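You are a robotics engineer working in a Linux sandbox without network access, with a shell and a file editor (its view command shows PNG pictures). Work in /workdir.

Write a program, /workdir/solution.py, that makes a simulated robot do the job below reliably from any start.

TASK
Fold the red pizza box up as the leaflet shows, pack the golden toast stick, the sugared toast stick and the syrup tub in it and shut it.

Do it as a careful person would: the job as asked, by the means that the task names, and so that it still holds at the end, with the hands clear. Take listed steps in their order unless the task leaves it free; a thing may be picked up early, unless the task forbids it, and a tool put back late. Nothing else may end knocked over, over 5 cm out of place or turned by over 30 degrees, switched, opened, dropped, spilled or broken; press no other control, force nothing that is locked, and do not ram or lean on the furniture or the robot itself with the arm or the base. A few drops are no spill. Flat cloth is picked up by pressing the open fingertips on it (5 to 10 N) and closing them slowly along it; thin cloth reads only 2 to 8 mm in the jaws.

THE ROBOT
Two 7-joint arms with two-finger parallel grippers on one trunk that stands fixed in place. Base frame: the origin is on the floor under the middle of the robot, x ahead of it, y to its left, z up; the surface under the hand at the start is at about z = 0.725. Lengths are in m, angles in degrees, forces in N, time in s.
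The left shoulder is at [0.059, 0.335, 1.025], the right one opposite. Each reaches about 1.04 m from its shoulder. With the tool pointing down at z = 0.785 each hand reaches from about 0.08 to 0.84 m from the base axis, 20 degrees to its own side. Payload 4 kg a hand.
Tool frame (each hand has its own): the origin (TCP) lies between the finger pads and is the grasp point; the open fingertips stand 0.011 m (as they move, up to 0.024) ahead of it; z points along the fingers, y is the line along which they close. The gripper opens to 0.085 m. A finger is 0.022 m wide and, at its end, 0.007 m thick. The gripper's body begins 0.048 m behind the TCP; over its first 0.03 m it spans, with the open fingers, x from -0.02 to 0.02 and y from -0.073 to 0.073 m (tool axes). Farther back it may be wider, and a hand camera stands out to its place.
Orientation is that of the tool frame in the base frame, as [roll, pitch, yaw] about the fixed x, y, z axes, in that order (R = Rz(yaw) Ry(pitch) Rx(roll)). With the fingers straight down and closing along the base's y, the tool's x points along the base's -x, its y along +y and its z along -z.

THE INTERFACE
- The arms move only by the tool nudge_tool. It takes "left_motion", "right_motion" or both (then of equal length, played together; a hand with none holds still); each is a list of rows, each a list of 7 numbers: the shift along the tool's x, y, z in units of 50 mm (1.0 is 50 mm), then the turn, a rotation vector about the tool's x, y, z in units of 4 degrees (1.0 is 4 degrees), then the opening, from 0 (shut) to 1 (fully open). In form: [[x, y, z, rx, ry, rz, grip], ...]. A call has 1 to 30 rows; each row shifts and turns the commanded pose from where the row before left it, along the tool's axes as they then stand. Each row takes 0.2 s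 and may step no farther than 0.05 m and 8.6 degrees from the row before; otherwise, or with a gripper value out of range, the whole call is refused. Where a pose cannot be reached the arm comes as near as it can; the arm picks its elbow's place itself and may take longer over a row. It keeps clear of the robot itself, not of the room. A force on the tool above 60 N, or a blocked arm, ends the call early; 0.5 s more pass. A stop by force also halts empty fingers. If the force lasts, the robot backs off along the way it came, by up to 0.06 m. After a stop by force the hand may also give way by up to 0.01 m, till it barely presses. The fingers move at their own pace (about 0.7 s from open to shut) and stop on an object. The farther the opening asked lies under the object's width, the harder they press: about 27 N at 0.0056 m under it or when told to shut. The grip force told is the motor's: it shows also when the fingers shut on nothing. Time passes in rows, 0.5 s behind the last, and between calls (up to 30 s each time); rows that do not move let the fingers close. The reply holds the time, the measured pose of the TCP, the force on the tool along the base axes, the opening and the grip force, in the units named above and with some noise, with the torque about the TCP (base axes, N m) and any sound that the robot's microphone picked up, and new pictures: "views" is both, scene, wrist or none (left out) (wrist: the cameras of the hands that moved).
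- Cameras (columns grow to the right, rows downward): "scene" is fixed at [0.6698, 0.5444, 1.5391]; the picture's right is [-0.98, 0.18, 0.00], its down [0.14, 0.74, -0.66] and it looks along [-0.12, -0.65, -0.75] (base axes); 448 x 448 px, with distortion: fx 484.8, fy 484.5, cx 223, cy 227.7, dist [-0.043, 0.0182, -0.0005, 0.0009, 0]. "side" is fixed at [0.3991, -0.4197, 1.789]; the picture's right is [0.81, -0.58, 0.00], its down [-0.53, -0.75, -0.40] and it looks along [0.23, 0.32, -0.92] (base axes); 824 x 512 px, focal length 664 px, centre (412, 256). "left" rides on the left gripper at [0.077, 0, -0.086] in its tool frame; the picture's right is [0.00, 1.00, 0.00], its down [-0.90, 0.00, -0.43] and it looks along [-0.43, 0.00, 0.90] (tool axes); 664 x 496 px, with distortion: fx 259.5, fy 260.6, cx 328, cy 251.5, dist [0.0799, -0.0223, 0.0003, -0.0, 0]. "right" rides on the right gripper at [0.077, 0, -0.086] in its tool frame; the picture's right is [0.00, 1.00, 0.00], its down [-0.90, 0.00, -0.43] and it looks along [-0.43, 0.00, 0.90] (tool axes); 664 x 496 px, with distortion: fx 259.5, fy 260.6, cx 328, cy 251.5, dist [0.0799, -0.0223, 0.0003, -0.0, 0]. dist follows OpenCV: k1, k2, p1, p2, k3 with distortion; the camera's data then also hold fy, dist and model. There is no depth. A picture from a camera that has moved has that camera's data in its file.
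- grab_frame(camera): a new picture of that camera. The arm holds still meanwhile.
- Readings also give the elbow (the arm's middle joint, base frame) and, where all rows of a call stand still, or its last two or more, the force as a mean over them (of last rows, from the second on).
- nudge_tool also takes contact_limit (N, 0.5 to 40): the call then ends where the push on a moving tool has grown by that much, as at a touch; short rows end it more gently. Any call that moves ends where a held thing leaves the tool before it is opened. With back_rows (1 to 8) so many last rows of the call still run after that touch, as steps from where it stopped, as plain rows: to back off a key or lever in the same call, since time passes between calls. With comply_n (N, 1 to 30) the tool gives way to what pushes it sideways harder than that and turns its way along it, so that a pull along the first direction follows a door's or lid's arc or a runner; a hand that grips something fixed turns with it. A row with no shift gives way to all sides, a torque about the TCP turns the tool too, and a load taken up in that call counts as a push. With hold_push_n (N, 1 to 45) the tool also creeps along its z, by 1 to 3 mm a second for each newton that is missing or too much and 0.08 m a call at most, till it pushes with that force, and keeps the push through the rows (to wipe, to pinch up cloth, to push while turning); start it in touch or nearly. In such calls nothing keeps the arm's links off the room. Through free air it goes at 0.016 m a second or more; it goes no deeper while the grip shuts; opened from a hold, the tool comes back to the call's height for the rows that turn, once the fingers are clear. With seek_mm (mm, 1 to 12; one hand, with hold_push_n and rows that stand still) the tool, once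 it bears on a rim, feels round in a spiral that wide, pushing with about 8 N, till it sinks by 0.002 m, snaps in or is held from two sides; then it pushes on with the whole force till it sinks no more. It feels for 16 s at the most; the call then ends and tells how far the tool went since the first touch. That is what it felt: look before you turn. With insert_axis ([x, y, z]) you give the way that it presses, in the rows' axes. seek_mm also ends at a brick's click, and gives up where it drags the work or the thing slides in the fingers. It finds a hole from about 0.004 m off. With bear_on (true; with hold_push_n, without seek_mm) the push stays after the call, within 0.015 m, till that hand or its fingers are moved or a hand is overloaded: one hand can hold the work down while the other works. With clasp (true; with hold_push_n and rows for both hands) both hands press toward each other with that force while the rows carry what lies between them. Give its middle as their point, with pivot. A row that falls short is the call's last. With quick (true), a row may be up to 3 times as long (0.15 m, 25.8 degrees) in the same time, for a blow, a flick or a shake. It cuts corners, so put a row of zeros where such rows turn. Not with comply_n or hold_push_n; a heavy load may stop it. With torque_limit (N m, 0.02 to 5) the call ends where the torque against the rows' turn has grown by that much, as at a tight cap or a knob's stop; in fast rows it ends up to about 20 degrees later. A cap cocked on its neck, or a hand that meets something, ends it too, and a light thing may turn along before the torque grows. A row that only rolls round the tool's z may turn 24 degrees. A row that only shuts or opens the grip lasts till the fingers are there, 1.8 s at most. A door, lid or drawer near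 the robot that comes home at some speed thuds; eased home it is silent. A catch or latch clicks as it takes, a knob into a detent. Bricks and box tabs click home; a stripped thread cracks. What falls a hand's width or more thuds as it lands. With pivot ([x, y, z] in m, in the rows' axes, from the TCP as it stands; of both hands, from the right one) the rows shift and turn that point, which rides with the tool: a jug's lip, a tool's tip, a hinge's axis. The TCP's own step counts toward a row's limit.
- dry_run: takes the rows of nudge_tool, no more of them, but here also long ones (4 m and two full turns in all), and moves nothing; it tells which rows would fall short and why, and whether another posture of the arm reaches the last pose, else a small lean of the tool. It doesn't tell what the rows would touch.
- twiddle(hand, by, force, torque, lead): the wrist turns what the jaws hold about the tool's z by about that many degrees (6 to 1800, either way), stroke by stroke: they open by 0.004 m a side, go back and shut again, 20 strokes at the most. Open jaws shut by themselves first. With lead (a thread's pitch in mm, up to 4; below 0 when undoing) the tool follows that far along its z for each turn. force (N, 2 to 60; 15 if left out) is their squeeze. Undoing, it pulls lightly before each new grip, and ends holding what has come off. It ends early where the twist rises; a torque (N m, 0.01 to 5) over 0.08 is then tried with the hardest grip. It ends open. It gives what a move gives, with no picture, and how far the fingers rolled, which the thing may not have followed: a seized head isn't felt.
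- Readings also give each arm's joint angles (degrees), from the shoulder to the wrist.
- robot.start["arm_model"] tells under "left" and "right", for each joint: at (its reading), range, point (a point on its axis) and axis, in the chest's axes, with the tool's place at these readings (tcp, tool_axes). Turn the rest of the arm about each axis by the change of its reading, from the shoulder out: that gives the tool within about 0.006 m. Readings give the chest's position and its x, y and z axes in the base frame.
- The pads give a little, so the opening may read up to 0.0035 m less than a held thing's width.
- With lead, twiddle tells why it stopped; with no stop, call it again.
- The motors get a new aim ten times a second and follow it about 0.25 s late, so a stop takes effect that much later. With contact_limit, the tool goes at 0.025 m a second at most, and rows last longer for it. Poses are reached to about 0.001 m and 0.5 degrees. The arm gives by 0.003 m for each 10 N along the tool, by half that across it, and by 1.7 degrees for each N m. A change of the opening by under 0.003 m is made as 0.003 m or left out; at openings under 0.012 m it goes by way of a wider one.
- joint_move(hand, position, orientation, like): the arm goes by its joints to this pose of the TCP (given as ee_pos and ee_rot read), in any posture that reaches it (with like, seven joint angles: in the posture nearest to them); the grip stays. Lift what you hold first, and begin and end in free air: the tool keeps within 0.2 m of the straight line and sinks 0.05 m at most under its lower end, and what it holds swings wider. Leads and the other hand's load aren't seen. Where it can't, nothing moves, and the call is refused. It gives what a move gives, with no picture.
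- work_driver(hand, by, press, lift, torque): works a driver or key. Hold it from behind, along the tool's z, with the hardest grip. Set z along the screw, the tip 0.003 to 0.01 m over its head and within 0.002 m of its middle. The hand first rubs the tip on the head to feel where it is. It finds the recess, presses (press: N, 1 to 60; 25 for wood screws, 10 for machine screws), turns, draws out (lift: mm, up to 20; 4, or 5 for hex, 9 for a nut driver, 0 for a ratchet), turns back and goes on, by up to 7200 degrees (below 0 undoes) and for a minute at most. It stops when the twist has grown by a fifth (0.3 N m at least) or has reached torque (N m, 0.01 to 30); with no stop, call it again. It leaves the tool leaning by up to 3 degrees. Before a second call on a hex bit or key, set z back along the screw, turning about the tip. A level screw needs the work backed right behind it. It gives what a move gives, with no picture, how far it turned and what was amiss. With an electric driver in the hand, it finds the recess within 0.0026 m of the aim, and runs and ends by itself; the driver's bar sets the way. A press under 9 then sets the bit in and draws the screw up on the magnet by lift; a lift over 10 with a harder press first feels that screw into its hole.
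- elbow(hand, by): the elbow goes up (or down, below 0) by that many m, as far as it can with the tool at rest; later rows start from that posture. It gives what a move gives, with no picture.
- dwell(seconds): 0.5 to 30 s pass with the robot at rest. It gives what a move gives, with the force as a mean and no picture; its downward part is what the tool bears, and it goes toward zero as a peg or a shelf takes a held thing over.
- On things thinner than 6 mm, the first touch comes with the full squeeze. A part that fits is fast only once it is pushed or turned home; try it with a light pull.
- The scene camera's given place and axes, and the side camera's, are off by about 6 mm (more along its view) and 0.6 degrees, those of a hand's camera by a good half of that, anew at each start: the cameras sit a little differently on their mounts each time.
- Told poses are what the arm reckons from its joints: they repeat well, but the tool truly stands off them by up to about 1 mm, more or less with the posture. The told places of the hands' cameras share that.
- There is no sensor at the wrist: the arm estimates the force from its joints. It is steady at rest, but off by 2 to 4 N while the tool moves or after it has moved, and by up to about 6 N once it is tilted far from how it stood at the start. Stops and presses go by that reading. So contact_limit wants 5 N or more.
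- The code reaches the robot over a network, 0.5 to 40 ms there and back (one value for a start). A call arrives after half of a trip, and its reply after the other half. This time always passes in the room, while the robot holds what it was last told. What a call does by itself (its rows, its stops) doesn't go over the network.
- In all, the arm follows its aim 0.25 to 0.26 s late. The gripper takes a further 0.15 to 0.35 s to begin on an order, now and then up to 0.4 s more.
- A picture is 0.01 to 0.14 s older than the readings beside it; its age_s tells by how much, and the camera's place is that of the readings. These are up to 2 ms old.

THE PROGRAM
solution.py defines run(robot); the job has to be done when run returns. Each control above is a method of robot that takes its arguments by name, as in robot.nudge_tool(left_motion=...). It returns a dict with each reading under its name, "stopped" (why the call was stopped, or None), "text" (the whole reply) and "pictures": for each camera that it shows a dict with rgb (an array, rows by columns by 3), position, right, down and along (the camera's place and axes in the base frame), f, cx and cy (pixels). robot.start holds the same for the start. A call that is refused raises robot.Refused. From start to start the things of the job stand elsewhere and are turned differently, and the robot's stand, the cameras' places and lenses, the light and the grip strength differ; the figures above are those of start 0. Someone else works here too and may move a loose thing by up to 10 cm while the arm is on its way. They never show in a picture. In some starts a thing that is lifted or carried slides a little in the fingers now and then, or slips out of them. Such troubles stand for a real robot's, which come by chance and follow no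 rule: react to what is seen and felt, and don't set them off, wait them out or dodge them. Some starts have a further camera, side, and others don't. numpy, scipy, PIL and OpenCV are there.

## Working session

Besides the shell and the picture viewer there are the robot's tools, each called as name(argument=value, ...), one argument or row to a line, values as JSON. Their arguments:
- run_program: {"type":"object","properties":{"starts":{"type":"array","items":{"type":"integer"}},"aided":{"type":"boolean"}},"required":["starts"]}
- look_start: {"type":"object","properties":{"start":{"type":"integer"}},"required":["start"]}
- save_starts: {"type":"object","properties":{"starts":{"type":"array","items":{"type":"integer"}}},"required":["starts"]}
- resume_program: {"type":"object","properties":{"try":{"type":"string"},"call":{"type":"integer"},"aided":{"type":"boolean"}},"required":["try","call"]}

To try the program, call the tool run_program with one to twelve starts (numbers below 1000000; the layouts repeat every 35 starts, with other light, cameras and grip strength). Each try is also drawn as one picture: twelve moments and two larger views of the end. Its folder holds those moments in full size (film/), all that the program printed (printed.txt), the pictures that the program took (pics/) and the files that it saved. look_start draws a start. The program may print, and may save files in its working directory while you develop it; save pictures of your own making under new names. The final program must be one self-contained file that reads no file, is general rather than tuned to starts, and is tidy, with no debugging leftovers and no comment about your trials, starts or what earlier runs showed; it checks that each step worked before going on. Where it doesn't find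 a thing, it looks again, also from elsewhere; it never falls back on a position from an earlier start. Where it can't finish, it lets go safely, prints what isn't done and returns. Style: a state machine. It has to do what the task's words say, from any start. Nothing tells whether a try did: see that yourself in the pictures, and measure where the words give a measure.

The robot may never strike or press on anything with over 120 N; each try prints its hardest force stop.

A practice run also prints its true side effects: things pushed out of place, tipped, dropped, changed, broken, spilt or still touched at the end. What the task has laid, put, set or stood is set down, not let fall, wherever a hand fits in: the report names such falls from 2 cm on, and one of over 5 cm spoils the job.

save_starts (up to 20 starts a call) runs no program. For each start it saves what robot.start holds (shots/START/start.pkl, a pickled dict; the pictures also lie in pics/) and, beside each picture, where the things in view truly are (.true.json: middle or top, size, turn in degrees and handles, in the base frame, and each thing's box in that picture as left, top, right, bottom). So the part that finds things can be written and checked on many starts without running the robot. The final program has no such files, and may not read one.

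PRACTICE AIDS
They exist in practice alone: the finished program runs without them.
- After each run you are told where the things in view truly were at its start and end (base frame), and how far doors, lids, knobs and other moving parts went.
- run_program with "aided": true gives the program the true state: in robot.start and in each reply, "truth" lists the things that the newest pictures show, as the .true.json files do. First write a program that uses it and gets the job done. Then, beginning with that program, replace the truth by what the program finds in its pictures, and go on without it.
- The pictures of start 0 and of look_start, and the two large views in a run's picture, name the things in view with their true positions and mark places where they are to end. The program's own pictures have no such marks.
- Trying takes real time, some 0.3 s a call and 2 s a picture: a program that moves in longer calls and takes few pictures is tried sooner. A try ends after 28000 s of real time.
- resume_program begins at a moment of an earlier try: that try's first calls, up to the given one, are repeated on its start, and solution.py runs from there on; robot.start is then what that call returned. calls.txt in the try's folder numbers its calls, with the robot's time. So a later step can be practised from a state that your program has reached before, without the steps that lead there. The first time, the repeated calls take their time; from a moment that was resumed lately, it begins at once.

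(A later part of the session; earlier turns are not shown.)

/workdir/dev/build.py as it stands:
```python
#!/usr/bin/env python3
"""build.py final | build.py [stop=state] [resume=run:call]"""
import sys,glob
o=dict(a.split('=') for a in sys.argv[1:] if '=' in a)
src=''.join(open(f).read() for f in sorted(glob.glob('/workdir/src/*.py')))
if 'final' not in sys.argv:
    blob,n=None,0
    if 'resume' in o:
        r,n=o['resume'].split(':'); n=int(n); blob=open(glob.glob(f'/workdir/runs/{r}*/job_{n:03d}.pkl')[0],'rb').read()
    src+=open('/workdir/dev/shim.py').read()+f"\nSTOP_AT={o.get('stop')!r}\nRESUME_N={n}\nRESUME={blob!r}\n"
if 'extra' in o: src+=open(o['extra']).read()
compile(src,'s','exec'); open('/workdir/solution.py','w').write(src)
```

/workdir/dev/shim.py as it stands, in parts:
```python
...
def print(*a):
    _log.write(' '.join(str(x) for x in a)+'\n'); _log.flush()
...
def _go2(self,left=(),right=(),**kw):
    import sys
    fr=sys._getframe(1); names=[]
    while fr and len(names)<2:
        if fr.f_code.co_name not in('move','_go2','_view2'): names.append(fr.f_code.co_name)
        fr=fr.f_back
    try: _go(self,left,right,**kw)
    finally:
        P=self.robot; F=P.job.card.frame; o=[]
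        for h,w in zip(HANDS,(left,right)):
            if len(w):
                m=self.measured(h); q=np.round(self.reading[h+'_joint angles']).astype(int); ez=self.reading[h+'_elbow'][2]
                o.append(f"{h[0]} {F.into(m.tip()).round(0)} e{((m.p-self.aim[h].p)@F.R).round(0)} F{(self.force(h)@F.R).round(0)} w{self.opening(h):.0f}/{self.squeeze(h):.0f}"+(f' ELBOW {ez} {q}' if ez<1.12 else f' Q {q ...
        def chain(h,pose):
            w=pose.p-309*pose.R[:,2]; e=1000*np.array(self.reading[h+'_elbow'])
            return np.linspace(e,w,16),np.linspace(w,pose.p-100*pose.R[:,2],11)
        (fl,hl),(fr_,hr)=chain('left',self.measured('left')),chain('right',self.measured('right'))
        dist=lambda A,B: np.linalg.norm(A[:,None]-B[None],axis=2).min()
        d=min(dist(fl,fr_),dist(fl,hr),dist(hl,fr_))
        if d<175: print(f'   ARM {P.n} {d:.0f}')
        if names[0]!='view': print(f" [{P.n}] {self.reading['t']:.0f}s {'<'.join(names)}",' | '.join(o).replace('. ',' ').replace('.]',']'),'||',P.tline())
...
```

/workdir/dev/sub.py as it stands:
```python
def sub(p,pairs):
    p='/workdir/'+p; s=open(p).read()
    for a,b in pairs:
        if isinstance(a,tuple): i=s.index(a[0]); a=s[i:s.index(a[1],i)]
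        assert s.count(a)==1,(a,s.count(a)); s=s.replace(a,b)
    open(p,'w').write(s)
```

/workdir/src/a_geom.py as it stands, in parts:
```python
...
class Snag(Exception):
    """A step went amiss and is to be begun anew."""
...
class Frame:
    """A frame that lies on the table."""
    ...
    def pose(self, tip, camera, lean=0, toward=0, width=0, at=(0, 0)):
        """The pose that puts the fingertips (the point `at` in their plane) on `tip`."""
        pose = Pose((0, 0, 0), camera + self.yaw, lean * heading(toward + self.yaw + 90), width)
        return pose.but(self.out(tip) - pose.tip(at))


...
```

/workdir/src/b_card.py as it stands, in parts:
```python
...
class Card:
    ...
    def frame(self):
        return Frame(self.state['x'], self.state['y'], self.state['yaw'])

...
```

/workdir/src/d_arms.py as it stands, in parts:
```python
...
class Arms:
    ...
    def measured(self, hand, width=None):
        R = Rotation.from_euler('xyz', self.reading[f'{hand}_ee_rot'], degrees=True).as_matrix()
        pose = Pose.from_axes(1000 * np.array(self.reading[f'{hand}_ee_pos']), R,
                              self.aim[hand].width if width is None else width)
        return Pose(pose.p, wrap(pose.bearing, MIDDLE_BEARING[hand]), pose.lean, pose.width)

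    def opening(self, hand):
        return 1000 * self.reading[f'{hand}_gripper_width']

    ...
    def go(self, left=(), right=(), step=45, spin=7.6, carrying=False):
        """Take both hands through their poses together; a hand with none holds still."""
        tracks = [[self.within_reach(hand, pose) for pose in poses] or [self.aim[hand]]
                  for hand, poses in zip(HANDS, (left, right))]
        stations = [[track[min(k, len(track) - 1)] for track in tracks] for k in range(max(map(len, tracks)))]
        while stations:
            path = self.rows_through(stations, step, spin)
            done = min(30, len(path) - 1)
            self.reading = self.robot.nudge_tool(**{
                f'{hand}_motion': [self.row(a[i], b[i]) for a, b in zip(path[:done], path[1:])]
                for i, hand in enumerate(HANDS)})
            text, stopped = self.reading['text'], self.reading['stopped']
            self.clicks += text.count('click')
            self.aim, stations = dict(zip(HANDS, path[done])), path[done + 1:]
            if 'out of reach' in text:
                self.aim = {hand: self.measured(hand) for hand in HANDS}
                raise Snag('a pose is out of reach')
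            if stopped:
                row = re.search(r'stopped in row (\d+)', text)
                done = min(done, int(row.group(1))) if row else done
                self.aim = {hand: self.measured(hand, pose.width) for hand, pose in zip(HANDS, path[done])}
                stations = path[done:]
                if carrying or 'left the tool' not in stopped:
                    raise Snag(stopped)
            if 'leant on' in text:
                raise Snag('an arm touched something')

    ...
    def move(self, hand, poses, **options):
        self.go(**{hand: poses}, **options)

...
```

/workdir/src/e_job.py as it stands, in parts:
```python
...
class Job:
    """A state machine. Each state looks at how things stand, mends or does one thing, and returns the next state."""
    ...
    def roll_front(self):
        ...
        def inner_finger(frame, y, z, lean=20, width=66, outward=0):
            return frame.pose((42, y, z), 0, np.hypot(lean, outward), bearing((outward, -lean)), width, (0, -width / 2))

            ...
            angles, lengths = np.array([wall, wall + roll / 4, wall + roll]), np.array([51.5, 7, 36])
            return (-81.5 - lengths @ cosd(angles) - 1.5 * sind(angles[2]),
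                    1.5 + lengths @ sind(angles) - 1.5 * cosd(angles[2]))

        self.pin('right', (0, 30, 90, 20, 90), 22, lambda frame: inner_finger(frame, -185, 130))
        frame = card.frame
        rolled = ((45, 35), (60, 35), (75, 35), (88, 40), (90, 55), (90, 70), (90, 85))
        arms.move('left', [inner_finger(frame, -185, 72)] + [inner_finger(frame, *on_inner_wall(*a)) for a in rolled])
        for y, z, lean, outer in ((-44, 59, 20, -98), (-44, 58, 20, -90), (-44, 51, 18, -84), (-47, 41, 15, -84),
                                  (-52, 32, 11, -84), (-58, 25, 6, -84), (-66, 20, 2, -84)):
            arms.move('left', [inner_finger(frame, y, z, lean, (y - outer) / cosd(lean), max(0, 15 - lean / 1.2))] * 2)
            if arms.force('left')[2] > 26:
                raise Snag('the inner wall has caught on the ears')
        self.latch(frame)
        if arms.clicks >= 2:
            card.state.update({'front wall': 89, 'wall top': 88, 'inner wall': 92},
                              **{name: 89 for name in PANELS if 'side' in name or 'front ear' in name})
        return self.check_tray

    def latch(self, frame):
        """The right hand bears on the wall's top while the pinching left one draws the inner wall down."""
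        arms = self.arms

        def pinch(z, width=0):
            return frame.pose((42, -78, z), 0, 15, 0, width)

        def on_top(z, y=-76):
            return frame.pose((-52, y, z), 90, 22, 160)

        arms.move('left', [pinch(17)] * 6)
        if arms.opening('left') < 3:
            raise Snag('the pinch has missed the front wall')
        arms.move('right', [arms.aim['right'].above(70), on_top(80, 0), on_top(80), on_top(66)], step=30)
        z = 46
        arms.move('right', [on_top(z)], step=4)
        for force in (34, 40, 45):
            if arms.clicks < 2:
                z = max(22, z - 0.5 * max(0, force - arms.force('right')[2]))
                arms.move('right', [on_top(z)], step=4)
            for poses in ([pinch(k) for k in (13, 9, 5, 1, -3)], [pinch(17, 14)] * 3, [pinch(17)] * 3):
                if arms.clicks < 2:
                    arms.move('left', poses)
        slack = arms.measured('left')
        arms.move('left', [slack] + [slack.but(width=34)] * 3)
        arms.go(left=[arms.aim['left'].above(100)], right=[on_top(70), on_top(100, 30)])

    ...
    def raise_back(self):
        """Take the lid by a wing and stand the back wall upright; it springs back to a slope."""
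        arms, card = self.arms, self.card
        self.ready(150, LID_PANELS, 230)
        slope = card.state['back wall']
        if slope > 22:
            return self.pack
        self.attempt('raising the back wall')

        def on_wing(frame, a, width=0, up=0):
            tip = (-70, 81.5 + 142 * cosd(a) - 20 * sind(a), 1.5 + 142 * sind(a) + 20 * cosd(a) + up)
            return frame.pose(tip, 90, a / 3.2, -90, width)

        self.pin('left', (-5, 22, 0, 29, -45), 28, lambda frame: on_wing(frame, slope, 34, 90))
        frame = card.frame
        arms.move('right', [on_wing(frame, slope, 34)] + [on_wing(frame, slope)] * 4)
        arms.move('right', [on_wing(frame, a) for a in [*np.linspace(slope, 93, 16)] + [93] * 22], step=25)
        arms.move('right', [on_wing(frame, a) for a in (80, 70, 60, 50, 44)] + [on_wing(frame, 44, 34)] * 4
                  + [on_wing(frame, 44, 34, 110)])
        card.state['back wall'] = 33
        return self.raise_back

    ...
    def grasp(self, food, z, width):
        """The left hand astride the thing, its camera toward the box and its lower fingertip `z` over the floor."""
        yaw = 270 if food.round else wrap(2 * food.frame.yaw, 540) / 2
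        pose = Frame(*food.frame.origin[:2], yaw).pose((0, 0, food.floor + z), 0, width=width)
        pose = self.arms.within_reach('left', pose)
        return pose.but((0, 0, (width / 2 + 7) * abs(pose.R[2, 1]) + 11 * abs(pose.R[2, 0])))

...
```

View /workdir/tmp/a.jpg

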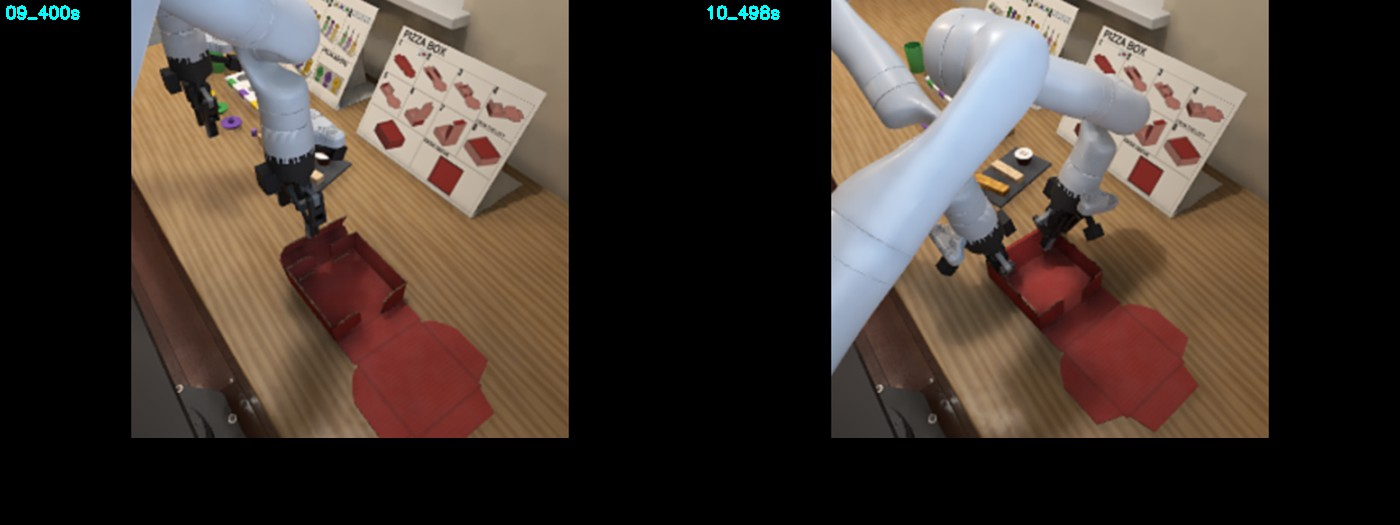

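```bash
cd /workdir; python3 - <<'E'
import sys; sys.path.insert(0,'dev')
from sub import sub
sub('src/e_job.py',[
(("        for y, z, lean, outer in (","            arms.move('left', [inner_finger(frame, y, z, lean, (y - outer)"),'''        for y, z, lean, outer in ((-45, 59, 20, -99), (-45, 58, 20, -91), (-45, 51, 18, -86), (-48, 41, 15, -86),
                                  (-53, 32, 11, -86), (-59, 25, 6, -86), (-66, 20, 2, -85)):
'''),
("        if arms.opening('left') < 3:\n            raise Snag('the pinch has missed the front wall')","        if not 3 < arms.opening('left') < 20:\n            raise Snag('the pinch has not closed on the front wall')"),
("[*np.linspace(slope, 93, 16)] + [93] * 22","[*np.linspace(slope, 92, 16)] + [92] * 22"),
])
sub('src/d_arms.py',[
("        while stations:\n","        halts = 0\n        while stations:\n"),
('''                stations = path[done:]
                if carrying or 'left the tool' not in stopped:
''','''                stations, halts = path[done:], halts + 1
                if carrying or halts > 4 or 'left the tool' not in stopped:
'''),
])
sub('dev/shim.py',[("print(f'   ARM {P.n} {d:.0f}')","print(f'   ARM {P.n} {d:.0f}',[round(x) for x in (dist(fl,fr_),dist(fl,hr),dist(hl,fr_))],fl[0],fl[-1],fr_[0],fr_[-1])"),("if d<175:","if d<160:")])
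E
cat > dev/x_drop.py <<'E'

# forced drops: name -> list of box-frame y at which the fingers open on the way in
_lay=Job.lay
def _lay2(self,food):
    if DROPS.get(food.name.split()[0]):
        y,z=DROPS[food.name.split()[0]].pop(0); arms=self.arms; w=arms.aim['left'].width
        over=lambda y,z,w: self.card.frame.pose((food.berth,y,z),180 if food.round else 90,width=w)
        arms.move('left',[self.grasp(food,k,w) for k in (10,40)],step=20)
        arms.move('left',[over(-150,48,w)]+[over(min(y,-140),z,w),over(y,z,w)],step=30)
        arms.move('left',[over(y,z,w+14)]*4); print('DROPPED',food.name,y,z)
        self.held=None; food.frame=Frame(*arms.measured('left').p[:2],0); raise Snag('forced')
    _lay(self,food)
Job.lay=_lay2
E
(cat dev/x_drop.py; echo "DROPS={'golden':[(-60,72)],'sugared':[(-150,48),(-100,72)],'syrup':[(-115,72)]}") > tmp/x.py; python3 dev/build.py resume=050_start7:294 stop=shut extra=tmp/x.py
```

```text
(no output)
```

resume_program(
  try="050_start7",
  call=294,
  aided=true,
)

```text
start 7: the program ran to its end; ended at 707 s after 86 calls; force stops 0; side effects: golden toast stick was let fall 3 cm into its place; picture: runs/052_start7/film.png
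truly, at the start (base frame, m): red pizza box middle [0.57, -0.15, 0.726], turned 143.0 degrees; golden toast stick middle [0.547, 0.172, 0.743], turned -75.0 degrees; red pizza box inside top [0.569, -0.151, 0.728], turned 143.0 degrees; sugared toast stick middle [0.606, 0.183, 0.743], turned -84.0 degrees; syrup tub middle [0.67, 0.195, 0.747], turned -79.0 degrees; purple straw middle [0.67, 0.35, 0.8], turned 0.0 degrees; serving slate middle [0.611, 0.184, 0.729], turned -79.0 degrees; yellow straw middle [0.72, 0.35, 0.8], turned 0.0 degrees; red pizza box right back ear middle [0.424, -0.175, 0.726], turned to 0.0 degrees (shut 90.0, open 0.0); red pizza box right side middle [0.488, -0.089, 0.726], turned to -0.0 degrees (shut 90.0, open 0.0); red pizza box back wall middle [0.506, -0.236, 0.726], turned to -0.0 degrees (shut 90.0, open 0.0); red pizza box right lid wing middle [0.37, -0.266, 0.726], turned to 0.0 degrees (shut 90.0, open 0.0); green straw middle [0.77, 0.35, 0.8], turned 0.0 degrees; purple straw cap middle [0.655, 0.42, 0.735], turned -90.0 degrees; straw holder middle [0.72, 0.35, 0.741], turned 0.0 degrees; red pizza box lid middle [0.445, -0.318, 0.726], turned to 0.0 degrees (shut 90.0, open 0.0)
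truly, at the end (base frame, m): red pizza box middle [0.51, -0.07, 0.726], turned 178.0 degrees; golden toast stick middle [0.538, -0.023, 0.767], turned -91.0 degrees; red pizza box inside top [0.51, -0.071, 0.728], turned 178.0 degrees; sugared toast stick middle [0.606, 0.183, 0.743], turned -84.0 degrees; syrup tub middle [0.67, 0.195, 0.747], turned -79.0 degrees; red pizza box lid flap middle [0.504, -0.302, 0.881], turned to 54.0 degrees (shut 90.0, open 0.0); red pizza box right lid wing middle [0.436, -0.236, 0.825], turned to 96.7 degrees (shut 90.0, open 0.0); red pizza box lid middle [0.505, -0.249, 0.809], turned to 6.0 degrees (shut 90.0, open 0.0); red pizza box left lid wing middle [0.577, -0.24, 0.825], turned to 91.2 degrees (shut 90.0, open 0.0); red pizza box right back ear middle [0.46, -0.145, 0.752], turned to 92.8 degrees (shut 90.0, open 0.0); red pizza box back wall middle [0.507, -0.172, 0.742], turned to 36.6 degrees (shut 90.0, open 0.0); red pizza box left back ear middle [0.556, -0.152, 0.752], turned to 85.1 degrees (shut 90.0, open 0.0); red pizza box right side middle [0.433, -0.068, 0.752], turned to 89.1 degrees (shut 90.0, open 0.0); purple straw middle [0.67, 0.35, 0.8], turned 0.0 degrees; red pizza box wall top middle [0.512, 0.009, 0.778], turned to 89.0 degrees (shut 90.0, open 0.0); serving slate middle [0.611, 0.184, 0.729], turned -79.0 degrees
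truly, parts that move: red pizza box right back ear turns from 90 (shut) to 0 (open) degrees: 0 at the start, -20.6 to 161.7 on the way, 92.8 at the end; red pizza box right side turns from 90 (shut) to 0 (open) degrees: -0 at the start, -0 to 143.7 on the way, 89.1 at the end; red pizza box back wall turns from 90 (shut) to 0 (open) degrees: -0 at the start, -1.6 to 90.6 on the way, 36.6 at the end; red pizza box right lid wing turns from 90 (shut) to 0 (open) degrees: 0 at the start, 0 to 165.1 on the way, 96.7 at the end; red pizza box lid turns from 90 (shut) to 0 (open) degrees: 0 at the start, -0.7 to 6 on the way, 6 at the end; red pizza box right front ear turns from 90 (shut) to 0 (open) degrees: -0 at the start, -20.7 to 158.1 on the way, 89.6 at the end; red pizza box left back ear turns from 90 (shut) to 0 (open) degrees: 0 at the start, -18.3 to 147.9 on the way, 85.1 at the end; red pizza box left lid wing turns from 90 (shut) to 0 (open) degrees: 0 at the start, 0 to 163.7 on the way, 91.2 at the end
['packing the golden toast stick', 'packing the sugared toast stick', 'packing the syrup tub', 'shutting the box']
```

```bash
cd /workdir; W=150 dev/l 052 | grep -v "release<\|withdraw<" | sed 's/FW=.*//' | head -90
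```

```text
--- /workdir/runs/052_start7
== pack @ 294 t=589
 FOOD 298 golden toast stick [100 60] False c=0.06 floor 8.0 
 FOOD 298 golden toast stick (150, 150) False c=0.06 floor 8.0 
 FOOD 298 golden toast stick (220, 180) False c=0.06 floor 8.0 
 FOOD 302 golden toast stick [100 60] True c=0.37 floor 8.0 [549.9 173.9] err 2.9 1.9 -0.4 z 18
 [303] 604s pick<pack l [-34 -246 72] e[0 0 -1] F[2 2 2] w42/0 || 510 -70 178 
 FOOD 305 golden toast stick (14, 14) True c=0.36 floor 8.0 [545.2 175.2] err -1.8 3.2 -0.3 z 18
 [306] 606s pick<pack l [-29 -246 10] e[-1 1 -1] F[-1 0 0] w42/0 || 510 -70 178 
 [307] 608s pick<pack l [-29 -246 10] e[-1 0 -1] F[-1 0 1] w26/6 || 510 -70 178 
 [308] 609s _lay2<pack l [-29 -247 48] e[-1 0 -0] F[0 0 -0] w26/6 || 510 -70 178 
 [309] 611s _lay2<pack l [-28 -61 70] e[0 0 -2] F[-1 -1 -1] w26/6 || 510 -70 178 
 [310] 612s _lay2<pack l [-29 -60 71] e[-1 0 -1] F[0 0 -0] w38/0 || 510 -70 178 
DROPPED golden toast stick -60 72
SNAG pack: forced
== pack @ 315 t=622
 FOOD 319 golden toast stick (30, 30) True c=0.50 floor 3.0 [537.6 -14.1] err -0.4 8.9 0.0 z 42
 [320] 628s pick<pack l [-27 -57 68] e[0 0 0] F[1 0 -0] w41/0 || 510 -70 178 
 FOOD 322 golden toast stick (14, 14) False c=0.02 floor 3.0 
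SNAG pack: the golden toast stick is not where it was
== pack @ 327 t=638
 FOOD 331 golden toast stick (30, 30) True c=0.52 floor 3.0 [538.1 -13.6] err 0.1 9.4 -0.4 z 42
 [332] 644s pick<pack l [-27 -57 69] e[0 1 1] F[0 1 1] w41/0 || 510 -70 178 
 FOOD 334 golden toast stick (14, 14) False c=0.02 floor 3.0 
SNAG pack: the golden toast stick is not where it was
== pack @ 339 t=653
 FOOD 343 golden toast stick (30, 30) True c=0.52 floor 3.0 [537.9 -13.4] err -0.1 9.6 -0.5 z 42
 [344] 659s pick<pack l [-26 -59 68] e[1 -1 0] F[1 2 0] w41/0 || 510 -70 178 
 FOOD 346 golden toast stick (14, 14) False c=0.02 floor 3.0 
SNAG pack: the golden toast stick is not where it was
== pack @ 351 t=669
 FOOD 355 golden toast stick (30, 30) True c=0.51 floor 3.0 [538. -13.7] err 0.0 9.3 -0.4 z 42
 [356] 675s pick<pack l [-26 -57 69] e[1 0 1] F[1 0 1] w41/0 || 510 -70 178 
 FOOD 358 golden toast stick (14, 14) False c=0.03 floor 3.0 
SNAG pack: the golden toast stick is not where it was
== pack @ 363 t=685
 FOOD 367 golden toast stick (30, 30) True c=0.52 floor 3.0 [537.8 -13.8] err -0.2 9.2 -0.3 z 42
 [368] 691s pick<pack l [-27 -57 68] e[0 0 0] F[-1 -1 1] w41/0 || 510 -70 178 
 FOOD 370 golden toast stick (14, 14) False c=0.04 floor 3.0 
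SNAG pack: the golden toast stick is not where it was
== pack @ 375 t=700
TROUBLE packing the golden toast stick failed 6 times
['packing the golden toast stick', 'packing the sugared toast stick', 'packing the syrup tub', 'shutting the box']
```

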